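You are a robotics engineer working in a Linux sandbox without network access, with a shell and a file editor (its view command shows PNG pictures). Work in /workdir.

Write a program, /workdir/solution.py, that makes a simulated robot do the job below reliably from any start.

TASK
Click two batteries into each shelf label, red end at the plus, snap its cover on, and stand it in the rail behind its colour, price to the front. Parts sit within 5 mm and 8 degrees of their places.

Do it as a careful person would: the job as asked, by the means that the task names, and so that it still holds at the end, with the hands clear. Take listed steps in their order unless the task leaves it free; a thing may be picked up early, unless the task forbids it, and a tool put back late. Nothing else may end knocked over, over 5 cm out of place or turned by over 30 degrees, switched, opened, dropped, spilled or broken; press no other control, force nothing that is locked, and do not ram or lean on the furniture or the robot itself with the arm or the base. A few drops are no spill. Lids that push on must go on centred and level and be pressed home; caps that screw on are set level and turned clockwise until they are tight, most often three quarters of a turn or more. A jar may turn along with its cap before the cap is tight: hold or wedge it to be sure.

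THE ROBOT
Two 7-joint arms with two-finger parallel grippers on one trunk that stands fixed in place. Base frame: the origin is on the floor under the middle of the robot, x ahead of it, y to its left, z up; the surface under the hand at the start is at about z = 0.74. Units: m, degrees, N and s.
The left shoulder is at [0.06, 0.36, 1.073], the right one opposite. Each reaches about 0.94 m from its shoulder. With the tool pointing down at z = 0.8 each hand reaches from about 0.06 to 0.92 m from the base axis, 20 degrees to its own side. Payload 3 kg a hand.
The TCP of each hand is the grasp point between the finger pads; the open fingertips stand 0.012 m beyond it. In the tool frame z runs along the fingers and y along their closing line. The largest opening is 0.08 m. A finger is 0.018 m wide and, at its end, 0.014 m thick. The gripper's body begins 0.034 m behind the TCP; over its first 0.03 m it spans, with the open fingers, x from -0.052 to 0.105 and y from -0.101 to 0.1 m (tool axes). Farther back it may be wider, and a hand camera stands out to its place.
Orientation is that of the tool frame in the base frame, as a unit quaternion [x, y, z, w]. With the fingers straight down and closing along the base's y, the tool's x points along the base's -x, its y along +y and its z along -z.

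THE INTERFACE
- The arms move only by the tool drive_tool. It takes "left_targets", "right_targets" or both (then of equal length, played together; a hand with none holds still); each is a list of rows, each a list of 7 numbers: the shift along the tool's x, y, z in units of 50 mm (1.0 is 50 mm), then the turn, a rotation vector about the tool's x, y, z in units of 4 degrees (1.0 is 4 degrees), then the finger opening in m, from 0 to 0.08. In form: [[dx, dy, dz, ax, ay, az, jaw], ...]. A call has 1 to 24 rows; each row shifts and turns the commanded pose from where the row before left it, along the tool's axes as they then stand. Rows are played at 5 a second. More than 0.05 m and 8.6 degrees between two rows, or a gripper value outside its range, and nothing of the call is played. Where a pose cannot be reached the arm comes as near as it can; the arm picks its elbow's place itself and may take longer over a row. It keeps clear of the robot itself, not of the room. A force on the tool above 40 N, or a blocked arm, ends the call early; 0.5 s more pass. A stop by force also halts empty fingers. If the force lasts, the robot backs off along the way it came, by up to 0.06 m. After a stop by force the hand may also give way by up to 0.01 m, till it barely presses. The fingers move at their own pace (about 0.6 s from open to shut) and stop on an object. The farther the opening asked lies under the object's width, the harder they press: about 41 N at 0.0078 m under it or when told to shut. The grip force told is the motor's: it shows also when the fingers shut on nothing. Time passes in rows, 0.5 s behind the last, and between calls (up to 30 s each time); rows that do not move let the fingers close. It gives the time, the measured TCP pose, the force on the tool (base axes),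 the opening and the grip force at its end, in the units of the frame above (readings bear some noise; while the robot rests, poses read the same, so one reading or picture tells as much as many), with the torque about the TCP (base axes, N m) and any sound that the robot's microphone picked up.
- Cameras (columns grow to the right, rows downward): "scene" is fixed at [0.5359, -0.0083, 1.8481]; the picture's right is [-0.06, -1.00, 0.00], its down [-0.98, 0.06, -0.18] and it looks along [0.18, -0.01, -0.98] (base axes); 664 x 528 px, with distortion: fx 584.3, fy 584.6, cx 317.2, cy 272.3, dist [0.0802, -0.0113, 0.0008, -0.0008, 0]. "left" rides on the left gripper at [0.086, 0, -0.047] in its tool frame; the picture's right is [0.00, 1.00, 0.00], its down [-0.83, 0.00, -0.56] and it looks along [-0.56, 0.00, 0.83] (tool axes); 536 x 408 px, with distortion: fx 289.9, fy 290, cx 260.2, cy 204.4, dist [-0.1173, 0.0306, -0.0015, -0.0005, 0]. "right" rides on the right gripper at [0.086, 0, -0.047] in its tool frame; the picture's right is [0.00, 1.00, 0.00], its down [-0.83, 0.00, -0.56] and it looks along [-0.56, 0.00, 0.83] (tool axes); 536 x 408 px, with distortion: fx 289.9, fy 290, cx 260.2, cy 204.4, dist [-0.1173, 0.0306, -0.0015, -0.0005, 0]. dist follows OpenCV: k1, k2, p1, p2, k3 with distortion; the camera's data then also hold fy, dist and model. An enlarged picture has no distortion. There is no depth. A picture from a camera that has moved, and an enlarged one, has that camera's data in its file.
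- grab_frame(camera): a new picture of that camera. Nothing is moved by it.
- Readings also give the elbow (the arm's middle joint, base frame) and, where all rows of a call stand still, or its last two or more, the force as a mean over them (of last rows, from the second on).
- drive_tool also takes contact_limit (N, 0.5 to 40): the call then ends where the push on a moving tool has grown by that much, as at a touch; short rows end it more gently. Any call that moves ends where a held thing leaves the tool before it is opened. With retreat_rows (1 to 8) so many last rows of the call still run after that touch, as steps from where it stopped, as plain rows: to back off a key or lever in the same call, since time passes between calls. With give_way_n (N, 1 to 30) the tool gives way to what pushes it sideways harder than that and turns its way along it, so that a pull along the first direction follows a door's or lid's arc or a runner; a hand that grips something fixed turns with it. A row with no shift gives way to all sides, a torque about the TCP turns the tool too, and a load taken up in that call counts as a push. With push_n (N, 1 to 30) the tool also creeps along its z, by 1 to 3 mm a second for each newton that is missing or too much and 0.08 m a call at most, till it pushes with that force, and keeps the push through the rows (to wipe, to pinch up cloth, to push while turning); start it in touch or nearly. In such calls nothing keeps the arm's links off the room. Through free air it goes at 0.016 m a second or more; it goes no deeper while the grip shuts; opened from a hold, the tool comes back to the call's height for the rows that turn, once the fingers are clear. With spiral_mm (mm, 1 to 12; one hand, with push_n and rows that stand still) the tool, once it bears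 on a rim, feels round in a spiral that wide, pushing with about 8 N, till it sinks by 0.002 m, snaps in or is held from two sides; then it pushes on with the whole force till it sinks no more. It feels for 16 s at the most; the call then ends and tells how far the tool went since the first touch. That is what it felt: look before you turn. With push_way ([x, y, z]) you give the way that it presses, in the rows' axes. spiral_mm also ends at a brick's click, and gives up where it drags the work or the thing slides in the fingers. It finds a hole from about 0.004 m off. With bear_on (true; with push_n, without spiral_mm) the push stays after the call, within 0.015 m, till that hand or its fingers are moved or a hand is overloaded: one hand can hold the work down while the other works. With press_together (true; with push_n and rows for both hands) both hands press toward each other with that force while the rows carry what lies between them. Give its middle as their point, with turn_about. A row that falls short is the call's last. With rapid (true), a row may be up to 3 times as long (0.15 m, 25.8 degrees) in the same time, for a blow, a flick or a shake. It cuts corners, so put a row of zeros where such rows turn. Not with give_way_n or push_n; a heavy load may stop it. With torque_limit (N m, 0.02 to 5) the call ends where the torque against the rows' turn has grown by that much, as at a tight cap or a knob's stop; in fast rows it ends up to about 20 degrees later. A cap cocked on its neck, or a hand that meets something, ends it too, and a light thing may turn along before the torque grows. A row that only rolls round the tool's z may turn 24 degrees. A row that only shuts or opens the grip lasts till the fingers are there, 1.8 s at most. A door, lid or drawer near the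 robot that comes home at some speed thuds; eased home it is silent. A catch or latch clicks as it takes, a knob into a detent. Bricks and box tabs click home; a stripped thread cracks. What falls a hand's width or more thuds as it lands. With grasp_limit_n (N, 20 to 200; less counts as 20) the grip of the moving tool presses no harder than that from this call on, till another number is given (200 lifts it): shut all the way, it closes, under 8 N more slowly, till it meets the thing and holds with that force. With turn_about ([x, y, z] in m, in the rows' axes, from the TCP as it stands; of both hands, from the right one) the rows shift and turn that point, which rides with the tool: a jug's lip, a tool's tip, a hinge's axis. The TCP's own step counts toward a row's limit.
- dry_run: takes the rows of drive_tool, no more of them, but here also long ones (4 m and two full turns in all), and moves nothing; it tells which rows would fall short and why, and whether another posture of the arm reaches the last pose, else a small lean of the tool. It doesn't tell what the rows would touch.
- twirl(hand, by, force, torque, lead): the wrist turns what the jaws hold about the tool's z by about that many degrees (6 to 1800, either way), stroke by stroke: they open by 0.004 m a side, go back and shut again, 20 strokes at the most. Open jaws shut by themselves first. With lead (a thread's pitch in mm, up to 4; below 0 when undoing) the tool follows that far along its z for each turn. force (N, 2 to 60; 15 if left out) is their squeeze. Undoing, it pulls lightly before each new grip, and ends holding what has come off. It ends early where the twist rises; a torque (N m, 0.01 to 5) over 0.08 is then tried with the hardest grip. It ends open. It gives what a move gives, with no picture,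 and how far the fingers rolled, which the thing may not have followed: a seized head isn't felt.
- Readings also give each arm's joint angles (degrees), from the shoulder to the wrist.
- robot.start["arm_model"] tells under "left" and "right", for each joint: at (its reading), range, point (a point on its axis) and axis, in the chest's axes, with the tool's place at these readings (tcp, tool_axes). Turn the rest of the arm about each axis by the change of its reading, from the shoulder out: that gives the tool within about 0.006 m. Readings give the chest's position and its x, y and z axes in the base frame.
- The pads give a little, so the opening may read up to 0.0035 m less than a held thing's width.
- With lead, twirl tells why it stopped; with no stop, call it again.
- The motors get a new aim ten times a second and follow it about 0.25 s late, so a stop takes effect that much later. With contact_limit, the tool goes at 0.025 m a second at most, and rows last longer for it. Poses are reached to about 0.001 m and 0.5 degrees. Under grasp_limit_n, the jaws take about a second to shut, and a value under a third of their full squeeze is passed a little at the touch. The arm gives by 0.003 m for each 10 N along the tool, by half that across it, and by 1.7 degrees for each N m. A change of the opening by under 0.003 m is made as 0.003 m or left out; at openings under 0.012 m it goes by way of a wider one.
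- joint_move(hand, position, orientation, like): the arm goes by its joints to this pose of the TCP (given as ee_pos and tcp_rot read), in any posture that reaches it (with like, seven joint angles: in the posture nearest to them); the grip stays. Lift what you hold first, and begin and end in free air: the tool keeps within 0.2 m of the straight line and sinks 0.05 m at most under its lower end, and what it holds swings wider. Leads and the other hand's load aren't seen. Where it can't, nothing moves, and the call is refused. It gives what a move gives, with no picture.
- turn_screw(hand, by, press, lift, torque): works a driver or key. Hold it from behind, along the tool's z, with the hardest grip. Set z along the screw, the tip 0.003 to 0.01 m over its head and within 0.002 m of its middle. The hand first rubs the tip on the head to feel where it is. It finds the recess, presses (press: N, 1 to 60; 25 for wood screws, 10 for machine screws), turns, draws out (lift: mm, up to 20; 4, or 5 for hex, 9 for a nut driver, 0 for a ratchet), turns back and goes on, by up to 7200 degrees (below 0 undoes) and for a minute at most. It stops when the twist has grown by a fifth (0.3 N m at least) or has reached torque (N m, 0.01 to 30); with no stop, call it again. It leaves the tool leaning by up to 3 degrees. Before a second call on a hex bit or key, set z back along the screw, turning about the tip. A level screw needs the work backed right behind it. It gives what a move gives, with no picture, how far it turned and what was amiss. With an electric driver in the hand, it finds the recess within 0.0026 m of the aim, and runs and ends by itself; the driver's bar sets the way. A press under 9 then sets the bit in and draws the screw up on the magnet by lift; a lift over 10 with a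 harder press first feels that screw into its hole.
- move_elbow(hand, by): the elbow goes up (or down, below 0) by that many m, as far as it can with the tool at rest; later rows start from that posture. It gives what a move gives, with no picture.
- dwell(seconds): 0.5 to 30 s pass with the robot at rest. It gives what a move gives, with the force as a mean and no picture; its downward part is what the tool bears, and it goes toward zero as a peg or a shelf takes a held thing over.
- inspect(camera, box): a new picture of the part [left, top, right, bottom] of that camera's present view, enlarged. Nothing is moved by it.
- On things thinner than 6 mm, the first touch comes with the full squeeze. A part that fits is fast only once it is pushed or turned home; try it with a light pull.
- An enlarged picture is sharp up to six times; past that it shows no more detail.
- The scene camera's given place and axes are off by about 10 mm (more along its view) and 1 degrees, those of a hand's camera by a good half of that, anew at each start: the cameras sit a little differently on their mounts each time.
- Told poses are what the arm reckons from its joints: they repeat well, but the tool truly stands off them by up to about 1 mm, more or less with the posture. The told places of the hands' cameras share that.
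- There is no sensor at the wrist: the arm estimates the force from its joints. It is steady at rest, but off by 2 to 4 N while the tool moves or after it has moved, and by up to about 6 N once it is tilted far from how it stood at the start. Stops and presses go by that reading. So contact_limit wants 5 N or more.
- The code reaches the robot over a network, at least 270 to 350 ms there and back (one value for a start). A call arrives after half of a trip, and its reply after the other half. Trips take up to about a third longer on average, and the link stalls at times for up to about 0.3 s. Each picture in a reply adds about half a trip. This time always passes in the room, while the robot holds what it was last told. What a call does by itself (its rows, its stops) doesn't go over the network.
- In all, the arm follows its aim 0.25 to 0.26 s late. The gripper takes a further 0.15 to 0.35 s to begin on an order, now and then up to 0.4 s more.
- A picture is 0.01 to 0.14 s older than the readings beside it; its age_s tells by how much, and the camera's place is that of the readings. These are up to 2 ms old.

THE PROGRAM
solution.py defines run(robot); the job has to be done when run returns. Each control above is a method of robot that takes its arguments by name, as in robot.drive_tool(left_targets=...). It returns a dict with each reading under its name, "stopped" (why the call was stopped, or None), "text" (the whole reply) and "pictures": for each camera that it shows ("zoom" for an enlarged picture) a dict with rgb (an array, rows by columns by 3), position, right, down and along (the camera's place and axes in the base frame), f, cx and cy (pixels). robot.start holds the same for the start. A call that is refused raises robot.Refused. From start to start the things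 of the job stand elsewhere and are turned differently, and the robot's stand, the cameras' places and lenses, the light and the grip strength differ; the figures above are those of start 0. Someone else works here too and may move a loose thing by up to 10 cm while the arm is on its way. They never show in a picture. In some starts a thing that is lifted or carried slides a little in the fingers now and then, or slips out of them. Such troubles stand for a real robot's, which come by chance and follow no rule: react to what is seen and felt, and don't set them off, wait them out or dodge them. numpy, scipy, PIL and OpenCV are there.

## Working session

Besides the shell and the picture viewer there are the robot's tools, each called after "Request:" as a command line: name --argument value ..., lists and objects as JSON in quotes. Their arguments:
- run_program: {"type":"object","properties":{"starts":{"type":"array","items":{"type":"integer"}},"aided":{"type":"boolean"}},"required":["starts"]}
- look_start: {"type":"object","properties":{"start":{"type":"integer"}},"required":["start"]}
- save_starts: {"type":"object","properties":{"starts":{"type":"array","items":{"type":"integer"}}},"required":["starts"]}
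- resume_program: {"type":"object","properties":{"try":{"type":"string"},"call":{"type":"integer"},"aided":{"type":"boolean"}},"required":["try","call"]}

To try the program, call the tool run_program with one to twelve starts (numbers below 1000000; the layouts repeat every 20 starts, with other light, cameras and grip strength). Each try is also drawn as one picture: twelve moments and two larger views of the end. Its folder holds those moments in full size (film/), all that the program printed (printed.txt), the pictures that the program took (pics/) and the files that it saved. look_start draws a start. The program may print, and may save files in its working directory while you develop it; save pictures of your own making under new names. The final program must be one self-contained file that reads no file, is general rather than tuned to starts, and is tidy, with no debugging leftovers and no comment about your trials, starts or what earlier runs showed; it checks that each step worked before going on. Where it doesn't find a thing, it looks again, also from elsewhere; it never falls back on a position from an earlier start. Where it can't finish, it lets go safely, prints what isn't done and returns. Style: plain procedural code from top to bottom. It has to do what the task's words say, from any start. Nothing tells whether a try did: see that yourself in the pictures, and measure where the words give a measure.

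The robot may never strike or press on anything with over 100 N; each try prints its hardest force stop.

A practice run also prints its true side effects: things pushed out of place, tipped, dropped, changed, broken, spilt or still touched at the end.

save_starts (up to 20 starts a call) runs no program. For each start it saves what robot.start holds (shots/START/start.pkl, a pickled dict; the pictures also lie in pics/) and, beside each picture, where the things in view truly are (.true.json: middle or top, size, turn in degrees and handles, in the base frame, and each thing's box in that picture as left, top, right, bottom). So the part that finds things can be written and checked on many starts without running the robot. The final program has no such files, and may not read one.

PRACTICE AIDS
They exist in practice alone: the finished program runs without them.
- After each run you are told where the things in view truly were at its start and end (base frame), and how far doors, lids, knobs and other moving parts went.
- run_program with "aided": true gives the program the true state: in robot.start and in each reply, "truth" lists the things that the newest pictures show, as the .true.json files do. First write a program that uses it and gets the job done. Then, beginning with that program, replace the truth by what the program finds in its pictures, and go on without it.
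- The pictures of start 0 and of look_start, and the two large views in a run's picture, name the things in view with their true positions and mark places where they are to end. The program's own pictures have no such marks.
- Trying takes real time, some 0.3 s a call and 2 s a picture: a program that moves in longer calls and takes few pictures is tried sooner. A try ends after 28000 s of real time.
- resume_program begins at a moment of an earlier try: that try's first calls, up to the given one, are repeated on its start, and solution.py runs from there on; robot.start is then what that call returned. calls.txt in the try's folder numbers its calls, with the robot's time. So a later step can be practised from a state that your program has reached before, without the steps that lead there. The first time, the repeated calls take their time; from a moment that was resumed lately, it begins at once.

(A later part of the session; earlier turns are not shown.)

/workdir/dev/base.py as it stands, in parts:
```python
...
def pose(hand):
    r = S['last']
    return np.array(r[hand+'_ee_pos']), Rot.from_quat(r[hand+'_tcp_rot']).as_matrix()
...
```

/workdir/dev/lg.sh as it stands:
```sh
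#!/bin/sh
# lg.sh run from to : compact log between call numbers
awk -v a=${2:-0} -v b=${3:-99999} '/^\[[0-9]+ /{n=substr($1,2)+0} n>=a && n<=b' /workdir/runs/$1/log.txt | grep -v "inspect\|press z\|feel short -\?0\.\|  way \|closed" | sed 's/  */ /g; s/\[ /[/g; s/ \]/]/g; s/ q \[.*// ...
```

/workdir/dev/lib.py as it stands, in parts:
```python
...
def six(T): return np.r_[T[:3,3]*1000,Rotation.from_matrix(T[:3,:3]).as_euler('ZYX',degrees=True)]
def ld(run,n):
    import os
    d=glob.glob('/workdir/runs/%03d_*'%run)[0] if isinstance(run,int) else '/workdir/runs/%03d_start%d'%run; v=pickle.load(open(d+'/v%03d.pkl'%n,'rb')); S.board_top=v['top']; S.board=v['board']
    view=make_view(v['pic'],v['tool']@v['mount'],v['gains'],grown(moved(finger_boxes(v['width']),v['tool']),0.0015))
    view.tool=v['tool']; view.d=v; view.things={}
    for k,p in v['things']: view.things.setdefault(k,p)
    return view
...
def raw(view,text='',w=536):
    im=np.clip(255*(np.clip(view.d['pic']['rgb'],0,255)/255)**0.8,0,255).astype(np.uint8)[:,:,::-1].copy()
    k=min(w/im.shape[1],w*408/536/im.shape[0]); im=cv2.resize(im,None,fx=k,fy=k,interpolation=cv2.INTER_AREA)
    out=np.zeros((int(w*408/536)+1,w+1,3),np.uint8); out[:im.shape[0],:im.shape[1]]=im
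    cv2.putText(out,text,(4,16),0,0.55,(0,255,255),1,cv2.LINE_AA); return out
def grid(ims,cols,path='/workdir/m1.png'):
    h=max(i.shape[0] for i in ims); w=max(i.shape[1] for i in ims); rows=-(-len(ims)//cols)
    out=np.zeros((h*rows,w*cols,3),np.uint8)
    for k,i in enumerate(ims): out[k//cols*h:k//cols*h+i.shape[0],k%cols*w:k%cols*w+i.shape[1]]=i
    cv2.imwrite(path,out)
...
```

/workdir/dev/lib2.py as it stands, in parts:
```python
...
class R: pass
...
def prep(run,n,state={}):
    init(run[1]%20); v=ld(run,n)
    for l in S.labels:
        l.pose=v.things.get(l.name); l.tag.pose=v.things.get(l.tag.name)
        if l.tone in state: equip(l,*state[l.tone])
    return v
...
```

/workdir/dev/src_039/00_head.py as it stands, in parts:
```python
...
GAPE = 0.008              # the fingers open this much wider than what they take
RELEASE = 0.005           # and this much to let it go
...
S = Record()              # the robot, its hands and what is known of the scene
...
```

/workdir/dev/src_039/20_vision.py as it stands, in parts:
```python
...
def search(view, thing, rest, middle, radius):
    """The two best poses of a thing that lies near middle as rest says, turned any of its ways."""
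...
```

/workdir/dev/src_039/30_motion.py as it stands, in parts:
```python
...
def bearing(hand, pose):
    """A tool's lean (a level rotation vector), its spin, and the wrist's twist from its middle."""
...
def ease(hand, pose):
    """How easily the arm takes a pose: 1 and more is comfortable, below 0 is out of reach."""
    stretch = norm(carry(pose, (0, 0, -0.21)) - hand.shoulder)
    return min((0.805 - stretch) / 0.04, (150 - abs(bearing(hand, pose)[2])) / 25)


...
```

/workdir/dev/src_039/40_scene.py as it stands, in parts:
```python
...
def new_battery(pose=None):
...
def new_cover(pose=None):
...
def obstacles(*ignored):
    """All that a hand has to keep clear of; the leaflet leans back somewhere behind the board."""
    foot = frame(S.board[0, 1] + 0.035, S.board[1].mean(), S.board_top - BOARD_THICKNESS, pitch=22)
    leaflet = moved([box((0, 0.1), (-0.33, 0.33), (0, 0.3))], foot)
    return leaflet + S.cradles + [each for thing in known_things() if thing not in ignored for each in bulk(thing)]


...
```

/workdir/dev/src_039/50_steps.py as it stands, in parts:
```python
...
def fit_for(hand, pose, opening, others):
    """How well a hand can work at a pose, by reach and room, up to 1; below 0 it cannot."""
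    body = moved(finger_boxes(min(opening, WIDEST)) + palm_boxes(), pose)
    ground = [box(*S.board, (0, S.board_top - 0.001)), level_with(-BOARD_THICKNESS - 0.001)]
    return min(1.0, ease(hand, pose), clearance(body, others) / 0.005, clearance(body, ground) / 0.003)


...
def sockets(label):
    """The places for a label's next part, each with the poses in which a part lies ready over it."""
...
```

```bash
cd /workdir/dev; n=$(grep -m1 "SETBACK" ../runs/039_start42/log.txt | sed 's/^\[\([0-9]*\).*/\1/'); echo $n; awk -v a=$((n-22)) -v b=$((n+20)) '/^\[[0-9]+ /{n=substr($1,2)+0} n>=a && n<=b' ../runs/039_start42/log.txt | sed 's/  */ /g' | cut -c1-260; grep -A2 "== stand_in" ../runs/039_start42/log.txt | head -12 | cut -c1-200
```

```text
408
[386 701s] * joint_move [] None []
[388 705s] * inspect [] None ['1.65 times; it has an f, cx and cy of its own']
[388 705s] look 67 left q [ 30. 55. 11. 72. -11. 54. -48.]
[388 705s] sight pink label [655.3 -73.4 747.8 90.4 -0. -0. ] err [ 0.3 -0.4 0.3] trueyaw -180.0 tilt 0 [1.0, 0.99]
[392 711s] feel short -0.1 off [ 0.2 -0.1 0.1 0. -0. 0. ] F 1.8
[393 713s] closed to 0.0588
[393 713s] closed left pink label 0.0588
[394 714s] way left margin 1.00 grasp [ 3. 0. 17.2 -0. 0. 180. ] seat [655.2 -72.9 747.8 89.8 0. -0. ]
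[394 714s] pass left -> right
[397 722s] * inspect [] None ['1.92 times; it has an f, cx and cy of its own']
[397 722s] look 68 right q [ 122. -79. -106. 116. -11. 33. -89.]
[397 722s] take [655.5 -72. 858. 88.8 55.3 -0.8] err [-0.5 1.2 -0.7] trueyaw 179.0 tilt 55 [0.88, 0.88, 0.88]
[401 728s] feel short -0.3 off [ 0.3 0.8 0.3 -0.4 0.2 -0. ] F 1.5
[402 730s] closed to 0.0591
[402 730s] closed right pink label 0.0591
[406 740s] * joint_move [] None []
[406 740s] == stand_in_rail pink label
[408 747s] !! SETBACK the right arm did not get where it should [1.0, 0.99, 0.88, 0.88, 0.88]
[408 747s] == recover 
[409 749s] pass right -> left
[412 759s] * inspect [] None ['1.86 times; it has an f, cx and cy of its own']
[412 759s] look 69 left q [ 24. 35. 0. 102. 78. 50. -125.]
[412 759s] take [655.8 -74.9 857.1 90.2 50.4 -0.2] err [ 0.7 -1.2 -1.1] trueyaw -180.0 tilt 55 [0.45, 0.46, 0.44]
[416 765s] feel short -0.4 off [ 0.2 -0.3 0.4 -0.2 -0.1 -0.1] F 2.4
[417 767s] closed to 0.0591
[417 767s] closed left pink label 0.0591
[421 776s] * joint_move [] None []
[425 783s] feel short -0.3 off [-0.2 -0.2 0.3 -0. 0.2 -0.1] F 1.4
[151 302s] == stand_in_rail yellow label
[154 309s]   * inspect [] None ['0.95 times; it has an f, cx and cy of its own']
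[154 309s] look 33 right q [ 52.  69. -46.  67.  46.  39.   6.]
--
[277 519s] == stand_in_rail teal label
[280 527s]   * inspect [] None ['1.00 times; it has an f, cx and cy of its own']
[280 527s] look 51 right q [ 162.  -67. -127.   73.  -69.   52.   48.]
--
[406 740s] == stand_in_rail pink label
[408 747s] !! SETBACK the right arm did not get where it should [1.0, 0.99, 0.88, 0.88, 0.88]
[408 747s] == recover 
--
```

```bash
cd /workdir/runs; python3 - <<'E'
import glob,re,numpy as np
for d in sorted(glob.glob('0[23]*_start*')):
    try: L=open(d+'/log.txt').read().split('\n')
    except: continue
    ctx='';out=[];n=0;last={}
    for l in L:
        if '== ' in l: ctx=l.split('== ')[1].split()[0]
        if 'pass ' in l: ctx='pass'
        m=re.search(r'^\[(\d+).*look (\d+) (\w+) q \[(.*)\]',l)
        if m:
            q=np.array(m.group(4).split(),float); n+=1; h=m.group(3)
            fl=abs(q[0])>95 or (q[1]<-35)
            if fl and not last.get(h): out.append('%s:%s:%s%s'%(m.group(1),h[0],ctx,q[:3].astype(int).tolist()))
            last[h]=fl
    if n>40: print(d,n,out[:5])
E
```

```text
020_start10 71 []
020_start11 67 []
020_start13 67 []
020_start19 79 []
020_start5 67 []
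020_start8 74 ['153:r:pass[129, -42, -99]', '271:r:pass[102, -45, -93]', '394:r:pass[74, -50, -91]']
021_start20 79 []
021_start21 98 []
021_start22 74 []
021_start23 67 []
021_start24 65 []
021_start26 115 []
021_start27 157 []
021_start29 135 []
028_start20 74 []
028_start26 155 []
028_start27 151 []
028_start29 73 []
030_start30 309 []
030_start31 196 []
030_start32 137 []
030_start33 333 []
030_start34 218 []
030_start35 366 []
033_start30 151 []
033_start33 200 []
033_start35 167 []
033_start36 143 []
035_start36 77 []
036_start36 116 []
038_start36 91 []
039_start37 101 []
039_start38 84 []
039_start39 157 []
039_start40 152 ['308:r:pass[128, -71, -106]', '433:r:pass[121, -82, -104]', '490:r:pass[121, -82, -104]', '562:r:pass[117, -81, -104]', '657:r:pass[122, -80, -105]']
039_start41 73 []
039_start42 105 ['268:r:pass[134, -65, -110]', '397:r:pass[122, -79, -106]', '453:r:pass[121, -82, -105]', '525:r:pass[116, -78, -106]', '582:r:pass[116, -79, -106]']
039_start43 92 ['270:r:pass[125, -38, -108]']
039_start44 81 []
039_start45 111 []
039_start48 73 ['407:r:stand_in_rail[161, -58, -118]']
```

```bash
cd /workdir/dev; for s in 37 39 40 45; do echo "--- $s"; grep "SETBACK" ../runs/039_start$s/log.txt | cut -c1-130; done; W=190 ./lg.sh 039_start39 | awk '/SETBACK the cover has/{f=1} f' | grep -v "tag \[\|look [0-9]\|joint_move\|== recover\|== survey\|== look_closer" | grep -v "^ battery\|^ cover\|^ .* label \[\|scene board" | head -90
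```

```text
--- 37
[37 74s] !! SETBACK the yellow label is not where it was [1.0, 0.67, 1.0, 1.0, 0.59, 0.06]
[77 166s] !! SETBACK the battery is not where it was [0.0, 0.0]
[379 713s] !! SETBACK a part is not in sight [0.98, 0.98]
--- 39
[88 196s] !! SETBACK the battery has slipped out of the left hand [0.95, 0.97]
[113 251s] !! SETBACK the battery is not where it was [0.52, 0.52, 0.89, 0.89, 0.44, 0.43]
[157 336s] !! SETBACK the cover has slipped out of the right hand [1.0, 1.0]
[172 391s] !! SETBACK the teal label is not where it was [0.21, 0.0, 0.23, 0.03, 0.26, 0.25]
[206 457s] !! SETBACK no hand could take the teal label where it lay [0.8]
[247 547s] !! SETBACK no hand could take the battery where it lay [0.95, 0.95]
[287 630s] !! SETBACK no hand could take the battery where it lay [0.92, 0.92]
[555 1146s] !! SETBACK the fingers did not close on the battery [1.0, 1.0]
--- 40
[191 377s] !! SETBACK the battery has slipped out of the left hand [0.97, 0.97]
[444 828s] !! SETBACK the right arm did not get where it should [1.0, 1.0, 0.87, 0.87, 0.87]
[501 953s] !! SETBACK the right arm did not get where it should [1.0, 1.0, 0.87, 0.87, 0.87]
[573 1102s] !! SETBACK the right arm did not get where it should [1.0, 1.0, 0.87, 0.87, 0.87]
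[615 1190s] !! SETBACK the pink label has slipped out of the left hand [1.0, 1.0]
[668 1295s] !! SETBACK the right arm did not get where it should [1.0, 1.0, 0.87, 0.87, 0.87]
[724 1421s] !! SETBACK the right arm did not get where it should [1.0, 1.0, 0.87, 0.87, 0.87]
[796 1565s] !! SETBACK the right arm did not get where it should [1.0, 1.0, 0.87, 0.87, 0.87]
[852 1716s] !! SETBACK the right arm did not get where it should [0.99, 1.0, 0.87, 0.87, 0.87]
[924 1884s] !! SETBACK the right arm did not get where it should [1.0, 1.0, 0.86, 0.86, 0.86]
--- 45
[213 426s] !! SETBACK the battery has slipped out of the left hand [0.92, 0.94]
[248 503s] !! SETBACK the battery has slipped out of the left hand [0.91, 0.92]
[281 584s] !! SETBACK the battery is not where it was [0.48, 0.5, 0.77, 0.77, 0.36, 0.38]
[157 336s] !! SETBACK the cover has slipped out of the right hand [1.0, 1.0]
[170 388s] sight pink label [686.4 -259.5 747.7 0.1 -0. 0.] err [0.4 0.5 0.2] trueyaw 90.0 tilt 0 [0.99, 0.99]
[172 391s] !! SETBACK the teal label is not where it was [0.21, 0.0, 0.23, 0.03, 0.26, 0.25]
[174 395s] sight yellow label [679.4 -37. 747.7 90.7 -0. 0.] err [0.4 -0. 0.2] trueyaw -179.0 tilt 0 [0.97, 0.97]
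[176 399s] sight cover [742.9 -538.8 747.7 -13.6 -0. 0.] err [-0.1 0.2 -0.3] trueyaw -104.0 tilt 0 [1.0, 1.0]
[178 402s] sight cover [822.5 -410.2 747.7 0. -0. 0.] err [-0.5 -0.2 -0.3] trueyaw -90.0 tilt 0 [1.0, 1.0]
[180 406s] sight cover [659.6 -160. 759.1 63. -11.7 -11.6] err [-0.3 -0.6 0.9] trueyaw -29.0 tilt 16 [0.39, 1.0, 0.0, 0.74, 0.39]
[183 414s] sight battery [811.4 109.1 760.9 89.7 -0. 0.] err [-1.6 -0.9 -0.1] trueyaw 90.0 tilt 11 [0.98, 0.98]
[185 416s] sight battery [732.4 110.7 760.9 -90.2 -0. -0.] err [-0.6 0.7 -0.1] trueyaw -90.0 tilt 11 [0.98, 0.98]
[187 419s] sight battery [732.2 208.7 760.9 90. -0. -0.] err [-0.8 -1.3 -0.1] trueyaw 90.0 tilt 11 [1.0, 0.98]
[189 422s] sight battery [812.1 209.7 760.9 -90. -0. -0.] err [-0.9 -0.3 -0.1] trueyaw -90.0 tilt 11 [0.98, 1.0]
[189 422s] == lay_out cover
[192 430s] sight cover [659.3 -159.1 758.7 63.4 -11.7 -10.9] err [-0.5 0.3 0.5] trueyaw -29.0 tilt 16 [0.34, 0.73, 0.62, 0.72, 0.34]
[200 448s] load cover change [-0.2 -0.1 0.4 -0. -0.2 0.1] [664.8 -334.9 776.1 179.7 0.1 -0.6] err [0.8 -1. 0.1] trueyaw 90.0 tilt 0 [0.8] w 0.0537
[204 454s] * drive_tool ['right_targets'] stopped in row 1 (right hand): the force on the tool changed by as much as was asked; the commanded pose now lies on the row's line, as far along as
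[206 457s] == lay_out teal label
[206 457s] == slide_clear teal label
[206 457s] !! SETBACK no hand could take the teal label where it lay [0.8]
[220 501s] sight pink label [686.4 -259.3 747.7 0. -0. 0.] err [0.4 0.7 0.2] trueyaw 90.0 tilt 0 [0.99, 0.99]
[222 504s] sight teal label [686.8 -149.3 747.7 -0.5 -0. 0.] err [0.8 -0.3 0.2] trueyaw 90.0 tilt 0 [0.97, 0.97]
[224 506s] sight yellow label [678.6 -36.2 747.7 90.8 -0. 0.] err [-0.4 0.8 0.2] trueyaw -179.0 tilt 0 [0.95, 0.95]
[226 512s] sight cover [743.2 -538.9 747.7 -13.6 -0. 0.] err [0.2 0.1 -0.3] trueyaw -104.0 tilt 0 [1.0, 1.0]
[228 514s] sight cover [823.6 -410.1 747.7 0.2 -0. -0.] err [0.6 -0.1 -0.3] trueyaw -90.0 tilt 0 [1.0, 1.0]
[230 517s] sight cover [664.6 -370.5 747.7 -0.1 -0. -0.] err [-0.4 -0.5 -0.3] trueyaw 90.0 tilt 0 [1.0, 1.0]
[233 524s] sight battery [811.8 109.1 760.9 89.5 -0. -0.] err [-1.2 -0.9 -0.1] trueyaw 90.0 tilt 11 [0.98, 0.95]
[235 527s] sight battery [733.2 110.3 759.4 -90.2 0.1 0.] err [0.2 0.3 -1.6] trueyaw -90.0 tilt 11 [0.94, 0.92]
[237 530s] sight battery [732.2 209.3 760.9 89.8 -0. -0.] err [-0.8 -0.7 -0.1] trueyaw 90.0 tilt 11 [0.98, 0.98]
[239 532s] sight battery [812.3 210.5 760.9 -90.3 0. 0.] err [-0.7 0.5 -0.1] trueyaw -90.0 tilt 11 [0.95, 0.95]
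[239 532s] == lay_out battery
[239 532s] == slide_clear battery
[247 547s] !! SETBACK no hand could take the battery where it lay [0.95, 0.95]
[260 584s] sight pink label [686.4 -259.6 747.7 0.1 -0. 0.] err [0.4 0.4 0.2] trueyaw 90.0 tilt 0 [0.99, 0.99]
[262 587s] sight teal label [686.2 -149.5 747.7 -0.5 -0. -0.] err [0.2 -0.5 0.2] trueyaw 90.0 tilt 0 [0.98, 0.98]
[264 590s] sight yellow label [679. -37.2 747.7 90.6 -0. -0.] err [0. -0.2 0.2] trueyaw -179.0 tilt 0 [0.96, 0.95]
[266 594s] sight cover [742.9 -539. 747.7 -13.7 -0. -0.] err [-0.1 0. -0.3] trueyaw -104.0 tilt 0 [1.0, 1.0]
[268 597s] sight cover [823.2 -409.9 747.7 -0.1 -0. -0.] err [0.2 0.1 -0.3] trueyaw -90.0 tilt 0 [1.0, 1.0]
[270 600s] sight cover [664.5 -370.3 747.7 -0.1 -0. -0.] err [-0.5 -0.3 -0.3] trueyaw 90.0 tilt 0 [1.0, 1.0]
[273 607s] sight battery [736.3 92.7 754.7 -95.2 15.3 0.8] err [2.3 -3.3 -5.3] trueyaw -90.0 tilt 24 [0.52, 0.67, 0.67, 0.48, 0.47]
[275 610s] sight battery [812.3 109.5 760.9 89.5 -0. -0.] err [-0.7 -0.5 -0.1] trueyaw 90.0 tilt 11 [0.91, 0.92]
[277 613s] sight battery [732.6 208.5 760.9 89.7 -0. 0.] err [-0.4 -1.5 -0.1] trueyaw 90.0 tilt 11 [0.92, 0.89]
[279 615s] sight battery [812.4 210.3 760.9 -90.2 0. 0.] err [-0.6 0.3 -0.1] trueyaw -90.0 tilt 11 [0.92, 0.92]
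[279 615s] == lay_out battery
[279 615s] == slide_clear battery
[287 630s] !! SETBACK no hand could take the battery where it lay [0.92, 0.92]
[300 671s] sight pink label [686.6 -259.4 747.7 0.1 -0. 0.] err [0.6 0.6 0.2] trueyaw 90.0 tilt 0 [0.98, 0.98]
[302 674s] sight teal label [686.7 -149.4 747.7 -0.4 -0. 0.] err [0.7 -0.4 0.2] trueyaw 90.0 tilt 0 [0.98, 0.98]
[304 676s] sight yellow label [679.1 -37. 747.7 90.8 -0. 0.] err [0.1 -0. 0.2] trueyaw -179.0 tilt 0 [0.97, 0.96]
[306 681s] sight cover [743.3 -538.7 747.7 -13.5 -0. 0.] err [0.3 0.3 -0.3] trueyaw -104.0 tilt 0 [1.0, 1.0]
[308 684s] sight cover [822.8 -409.6 747.7 -0.1 -0. 0.] err [-0.2 0.4 -0.3] trueyaw -90.0 tilt 0 [1.0, 1.0]
[310 686s] sight cover [664.8 -370.3 747.7 -0.1 -0. 0.] err [-0.2 -0.3 -0.3] trueyaw 90.0 tilt 0 [1.0, 1.0]
[313 693s] sight battery [728.3 92.3 760.3 -124.9 13. 0.3] err [-1.7 0.3 1.3] trueyaw -122.0 tilt 19 [0.69, 0.84, 0.81, 0.69, 0.69]
[315 696s] sight battery [812. 109.2 760.9 89.7 -0. 0.] err [-1. -0.8 -0.1] trueyaw 90.0 tilt 11 [0.98, 0.98]
[317 698s] sight battery [732.2 209.3 760.9 90. -0. 0.] err [-0.8 -0.7 -0.1] trueyaw 90.0 tilt 11 [1.0, 0.98]
[319 701s] sight battery [812.2 210.3 760.9 -90.1 0. 0.] err [-0.8 0.3 -0.1] trueyaw -90.0 tilt 11 [0.98, 1.0]
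[319 701s] == bring_part yellow label
[322 710s] sight cover [664.6 -370.4 747.7 -0. -0. 0.] err [-0.4 -0.4 -0.3] trueyaw 90.0 tilt 0 [1.0, 1.0]
[330 726s] load cover change [-0.3 -0.2 -0.6 -0. 0.5 0.2] [677.9 -9.2 788.2 90.7 0.3 -0.2] err [-0.1 -1.2 0.2] trueyaw -179.0 tilt 0 [0.87] w 0.0585
[330 726s] sight yellow label [679.4 -36.8 747.7 90.9 -0. 0.] err [0.4 0.2 0.2] trueyaw -179.0 tilt 0 [0.95, 0.93]
[334 732s] feel short 2.7 off [-0.2 -0.4 -2.7 0.2 0.1 0.2] F 5.7
[336 736s] == press_in cover yellow label
[338 737s] sight yellow label [681.1 -35.7 747.7 90. -0. 0.] err [0.1 0.3 0.2] trueyaw 180.0 tilt 0 [0.99, 0.97]
[338 737s] seat [-0.1 -0. 0. 0.1 0.1 0.1] [0.98]
[344 748s] * drive_tool ['right_targets'] None ['heard: snap']
[347 751s] sight yellow label [678.4 -37.2 747.7 90.1 -0. 0.] err [0.4 0.8 0.2] trueyaw -180.0 tilt 0 [1.0, 1.0]
[347 751s] == take_by_the_head yellow label
[351 762s] sight yellow label [677.9 -38.1 747.7 90. -0. -0.] err [-0.1 -0.1 0.2] trueyaw -180.0 tilt 0 [1.0, 1.0]
[357 772s] pass left -> right
[360 780s] take [673. -37.5 857.4 90.3 54.2 0.1] err [0. 0.6 -0.2] trueyaw -180.0 tilt 54 [0.87, 0.87, 0.87]
[370 804s] == stand_in_rail yellow label
[373 812s] load yellow label change [0.1 -0.2 0.1 -0. -0.1 -0.] [824.9 -150.4 824.7 -130.2 89.9 -130.8] err [-0.6 -0.3 -0.4] trueyaw 91.0 tilt 90 [1.0] w 0.0592
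[379 821s] == check_standing yellow label
[381 823s] stands [824. -149.8 797.7 0.1 90. 0.] err [-1.5 0.2 -0.3] trueyaw 90.0 tilt 93 rel [-1. -0. 1.3 0.2 3.5 -0.1] [0.82]
[381 823s] == lay_out teal label
[383 826s] sight teal label [686.1 -149.4 747.7 -0.5 -0. 0.] err [0.1 -0.4 0.2] trueyaw 90.0 tilt 0 [0.99, 0.99]
[391 840s] load teal label change [0.4 -0.2 -0.4 0.1 0.1 -0.2] [666.4 -15.4 778.7 89.6 -0.2 0.4] err [0.4 -0.4 0.2] trueyaw 180.0 tilt 1 [0.99] w 0.0581
[397 850s] == bring_part teal label
[401 860s] sight battery [729.9 92.2 759.1 -121.7 16.5 1.1] err [-0.1 0.2 0.1] trueyaw -122.0 tilt 19 [0.62, 0.94, 0.67, 0.61, 0.62]
[409 874s] load battery change [-0.7 -0.1 0.7 -0. 0.4 0.] [701. -68.8 795.8 -179.5 -0.5 0.3] err [1. -0.8 -0.2] trueyaw -179.0 tilt 10 [0.84] w 0.0095
[409 874s] sight teal label [664.2 -50.1 747.7 90. -0. 0.] err [0.2 -0.1 0.2] trueyaw -180.0 tilt 0 [0.98, 0.98]
[415 884s] == press_in battery teal label
[417 885s] sight teal label [663.8 -50.2 747.7 90.1 -0. 0.] err [-0.2 -0.2 0.2] trueyaw -180.0 tilt 0 [0.96, 0.97]
[417 885s] seat [-0.4 0.3 0.1 -0.4 -0.3 -0.] [0.89]
[419 891s] * drive_tool ['left_targets'] None ['heard: snap']
[422 894s] sight teal label [663.9 -49.7 747.7 90.1 0. 0.] err [-0.1 -0.7 0.2] trueyaw -180.0 tilt 0 [0.98, 0.98]
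[422 894s] == bring_part teal label
[424 900s] sight battery [732.6 208.9 760.9 89.9 -0. -0.] err [-0.4 -1.1 -0.1] trueyaw 90.0 tilt 11 [0.94, 0.94]
[432 914s] load battery change [-0.5 -0.1 0.8 -0. 1.4 0.] [698.8 -47.5 796.8 179.6 -1.1 12.3] err [0.8 -0.5 -0.2] trueyaw 180.0 tilt 23 [0.84] w 0.0095
[432 914s] sight teal label [663.9 -50. 747.7 90. 0. 0.] err [-0.1 -1. 0.2] trueyaw -180.0 tilt 0 [0.96, 0.96]
[438 923s] == press_in battery teal label
[440 925s] sight teal label [663.8 -49.6 747.7 90.2 -0. 0.] err [-0.2 -0.6 0.2] trueyaw -180.0 tilt 0 [0.4, 0.93, 0.81, 0.39, 0.4]
```

```bash
cd /workdir/dev; awk -v a=540 -v b=600 '/^\[[0-9]+ /{n=substr($1,2)+0} n>=a && n<=b' ../runs/039_start39/log.txt | grep -v "tag \[\|inspect\|press z" | sed 's/  */ /g' | cut -c1-200 | head -50; W=170 ./lg.sh 039_start37 74 78;  W=170 ./lg.sh 039_start39 111 114; W=170 ./lg.sh 039_start45 279 282
```

```text
[540 1120s] == press_in battery pink label
[542 1122s] look 132 left q [ 19. 50. 23. 83. -22. 52. -132.]
[542 1122s] sight pink label [663.2 -50.4 747.7 89.7 -0. -0. ] err [-0.8 -0.4 0.2] trueyaw 180.0 tilt 0 [0.96, 0.96]
[542 1122s] seat [-0.1 0. -0.3 -0.8 -0.2 -0. ] [0.91]
[544 1128s] * drive_tool ['left_targets'] None ['heard: snap']
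[547 1131s] look 133 left q [ 19. 50. 23. 83. -23. 52. -132.]
[547 1131s] sight pink label [664. -50.5 747.7 89.8 0. -0. ] err [ 0. -0.5 0.2] trueyaw 180.0 tilt 0 [0.98, 0.98]
[547 1131s] == bring_part pink label
[549 1135s] look 134 left q [ 9. 51. 12. 87. -33. 28. -138.]
[549 1135s] sight battery [812.4 109.3 760.9 89.9 -0. 0. ] err [-0.6 -0.7 -0.1] trueyaw 90.0 tilt 11 [1.0, 1.0]
[553 1141s] feel short 0.1 off [-0.5 -0. -0.3 -0.3 -0.3 -0. ] F -0.3
[554 1144s] * drive_tool ['left_targets'] stopped in row 1 (left hand): the held thing left the tool; the commanded pose is now the measured one ['stopped in row 1 (left hand): the held thing left the
[554 1144s] closed to 0.0
[555 1146s] !! SETBACK the fingers did not close on the battery [1.0, 1.0]
[555 1146s] == recover 
[558 1155s] == survey 
[560 1158s] look 135 left q [ 0. 18. 17. 115. -7. 48. 21.]
[562 1161s] look 136 left q [ 20. 35. 19. 89. -13. 58. 42.]
[565 1168s] look 137 right q [-20. 16. 30. 119. -11. 47. 18.]
[567 1171s] look 138 right q [-37. 17. 24. 117. -9. 48. -8.]
[567 1171s] scene board [[565.0, 900.0], [-575.0, 275.0]] 
 pink label [663.5 -50.9 747.7 89.6] 
 yellow label [ 824.3 -149.4 797.7 0.4] 
 teal label [ 824.9 -244.4 797.7 0.4] 
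 battery [807.7 116. 760.9 86.5] 
 cover [ 822.5 -409.3 747.7 -0.3]
[567 1171s] == look_closer 
[569 1182s] look 139 right q [ 2. 41. 29. 98. -25. 47. 15.]
[569 1182s] sight pink label [664.5 -49.8 747.7 89.9 -0. -0. ] err [0.5 0.2 0.2] trueyaw 180.0 tilt 0 [0.95, 0.95]
[571 1186s] look 140 right q [-16. 54. 19. 71. -18. 58. 8.]
[571 1186s] sight cover [ 823.4 -409.7 747.7 -0. -0. -0. ] err [ 0.4 0.3 -0.3] trueyaw -90.0 tilt 0 [1.0, 1.0]
[574 1194s] look 141 left q [12. 54. 9. 69. -8. 58. 4.]
[574 1194s] sight battery [812.4 116. 760.9 88.7 -0. 0. ] err [-0.6 -1. -0.1] trueyaw 89.0 tilt 11 [0.97, 0.97]
[574 1194s] == bring_part pink label
[576 1198s] look 142 left q [ 12. 71. 19. 43. -19. 68. -66.]
[576 1198s] sight battery [813.2 115.4 760.9 88.9 -0. 0. ] err [ 0.2 -1.6 -0.1] trueyaw 89.0 tilt 11 [0.94, 0.94]
[578 1204s] look 143 left q [ -2. 53. 26. 86. -49. 32. -131.]
[578 1204s] sight battery [813. 115.5 760.9 88.8 0. -0. ] err [-0. -1.5 -0.1] trueyaw 89.0 tilt 11 [1.0, 1.0]
[582 1210s] feel short -0.7 off [-0.5 -0.3 0.6 0.3 0. -0.1] F -0.4
[583 1213s] closed to 0.0435
[583 1213s] closed left battery 0.0435
[584 1214s] way left margin 0.74 grasp [ 0. 9.6 11.8 -90. -20. 180. ] seat [664.5 -47.3 766.8 179.9 0. 12. ]
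[586 1218s] look 144 left q [ 28. 62. 16. 61. -24. 65. -42.]
[586 1218s] load battery change [-0.2 0.3 0.3 -0. -0.4 0. ] [665.3 -82.1 791.8 179.6 0.1 12.1] err [ 0.3 -1.1 -1.2] trueyaw -180.0 tilt 23 [0.96] w 0.0435
[586 1218s] sight pink label [664.2 -51.1 747.7 90.2 -0. 0. ] err [ 0.2 -1.1 0.2] trueyaw 180.0 tilt 0 [0.95, 0.96]
[590 1225s] feel short 0.5 off [-0.3 0.6 -0.5 0.1 0. -0.1] F -0.4
[592 1228s] == press_in battery pink label
[594 1230s] look 145 left q [ 27. 58. 17. 65. -23. 65. -42.]
[594 1230s] sight pink label [664.5 -50.7 747.7 89.5 -0. 0. ] err [-0.5 -0.7 0.2] trueyaw 180.0 tilt 0 [0.94, 0.9]
[594 1230s] seat [-0.4 -0.1 0.1 -0.1 -0.1 -0. ] [0.94]
[75 163s] look 31 right
[75 163s] sight cover [672.4 -510. 747.8 0. -0. 0.] err [-0.6 0. -0.2] trueyaw -90.0 tilt 0 [1.0, 1.0]
[77 166s] look 32 right
[77 166s] !! SETBACK the battery is not where it was [0.0, 0.0]
[111 247s] look 33 right
[111 247s] sight cover [822.7 -409.8 747.7 -0.2 -0. -0.] err [-0.3 0.2 -0.3] trueyaw -90.0 tilt 0 [1.0, 1.0]
[113 251s] look 34 right
[113 251s] !! SETBACK the battery is not where it was [0.52, 0.52, 0.89, 0.89, 0.44, 0.43]
[279 578s] look 66 right
[279 578s] sight battery [583.4 -156.1 759.4 -177.7 30.1 1.2] err [2.4 -0.1 -1.6] trueyaw 179.0 tilt 10 [0.49, 0.9, 0.86, 0.52, 0.49]
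[281 584s] look 67 right
[281 584s] !! SETBACK the battery is not where it was [0.48, 0.5, 0.77, 0.77, 0.36, 0.38]
[281 584s] == recover 
```

```bash
cd /workdir/dev; grep -h "  way .* grasp" ../runs/039_*/log.txt | awk '{$1="";$2="";print}' | sed 's/\[/ /g; s/\]/ /g' | awk '{printf "%s %d %d %d | %d %d %d\n",$2,$6,$7,$8,$9,$10,$11}' | sed 's/-0 /0 /g; s/-180/180/g' | sort | uniq -c | sort -rn | head -40
cat > t33.py <<'E'
exec(open('lib2.py').read())
v=prep((39,39),134,{'yellow':([0,1],True),'teal':([0,1],True),'pink':([0],False)}); l=S.labels[0]; S.board_top=v.d['top']; S.board=v.d['board']
S.covers=[new_cover(p) for k,p in v.d['things'] if k=='cover']; S.batteries=[new_battery(p) for k,p in v.d['things'] if k=='battery']
S.left.pose=v.tool
b=S.batteries[0]; print(six(b.pose),six(l.pose)); so=sockets(l)[0]; seats=[l.pose@s for s in so.seats]
o=obstacles(b); h=S.left; R=[]
for g in b.grasps:
    goal=b.pose@g.pose; t=fit_for(h,goal,g.width+GAPE,o)
    for s in seats:
        end=s@g.pose; p=fit_for(h,end,g.width+RELEASE,o)
        R.append((t+p-g.cost-np.degrees(norm(bearing(h,end)[0]))/60,six(g.pose),six(s)[5].round(),round(t,2),round(p,2),round(g.cost,2),round(ease(h,goal),2),round(ease(h,end),2)))
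for r in sorted(R,key=lambda r:-r[0])[:14]: print(r)
grid([raw(v,'134'),raw(ld((39,39),143),'143'),raw(ld((39,37),32),'37/32'),raw(ld((39,39),34),'39/34'),raw(ld((39,45),66),'45/66'),raw(ld((39,45),67),'45/67')],3)
E
python3 t33.py | sed 's/np.float64//g; s/array//; s/  */ /g'
```

```text
     41 left 3 0 17 | 0 0 180
     31 left 0 0 10 | 180 0 180
     31 left 0 0 10 | 0 0 180
     24 right 3 0 14 | 180 0 180
     19 right 0 0 15 | 180 0 180
      7 right 0 0 15 | -90 0 180
      6 right 3 0 17 | 180 0 180
      4 right 0 0 15 | 90 0 180
      2 right 0 0 14 | -90 0 180
      2 right 0 0 10 | 0 0 180
      2 right -12 0 15 | 180 0 180
      2 left 3 0 14 | 0 0 180
      1 right 0 0 10 | 180 0 180
      1 right -15 0 10 | 0 0 180
      1 right -12 0 14 | 180 0 180
      1 left 0 9 11 | -90 -20 180
      1 left 0 0 14 | -90 0 180
[811.95 109.18 760.91 89.69 -0. 0. ] [664.01 -50.45 747.71 89.8 0. -0. ]
((0.6406666667093885), ([ 0. , 9.6 , 11.78, -90. , -20. , 180. ]), (12.0), 1.0, (0.74), 0.97, (1.33), (1.26))
((0.5967547136336762), ([ 0. , -0. , 10.7, -0. , 0. , 180. ]), (12.0), (0.18), (0.62), 0.0, (0.18), (2.37))
((0.5439698450546668), ([ 0. , 4.1 , 11.78, -90. , -20. , 180. ]), (12.0), 1.0, (0.58), 0.9, (1.33), (1.34))
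((0.35054065752930313), ([ 4.1 , -0. , 12.98, -0. , 20. , 180. ]), (12.0), (0.65), (0.49), 0.4, (0.65), (2.76))
((0.2947203712568907), ([ -0. , 0. , 10.7, 180. , 0. , 180. ]), (12.0), (-0.13), (0.62), 0.0, (-0.13), (1.95))
((0.2903563639612286), ([ 26.1 , -0. , 12.98, -0. , 20. , 180. ]), (0.0), (0.76), (0.53), 0.66, (0.76), (2.8))
((0.2698636590293873), ([ 0. , 2.95, 10.29, -0. , 0. , 164. ]), (12.0), 1.0, (-0.36), 0.3, (1.58), (1.56))
((0.2492669851551353), ([ -0. , -1.4 , 11.78, -90. , -20. , 180. ]), (12.0), 1.0, (0.35), 0.97, (1.32), (1.41))
((0.20973067782456928), ([ -3.9 , -0. , 12.98, -0. , 20. , 180. ]), (12.0), (0.6), (0.49), 0.5, (0.6), (2.78))
((0.1738636590293866), ([ -8. , 2.95, 10.29, -0. , 0. , 164. ]), (12.0), 1.0, (-0.36), 0.4, (1.51), (1.4))
((0.17386365902937406), ([ 8. , 2.95, 10.29, -0. , 0. , 164. ]), (12.0), 1.0, (-0.36), 0.4, (1.64), (1.72))
((0.10266552455287545), ([ 8. , -0. , 10.7, -0. , 0. , 180. ]), (12.0), (0.24), (0.16), 0.1, (0.24), (2.54))
((0.08680521987926479), ([ 0. , -0. , 10.7, -0. , 0. , 180. ]), (0.0), (0.18), (-0.09), 0.0, (0.18), (1.78))
((0.08492882028732945), ([-10.9 , -0. , 12.98, -0. , 20. , 180. ]), (12.0), (0.56), (0.49), 0.58, (0.56), (2.79))
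```

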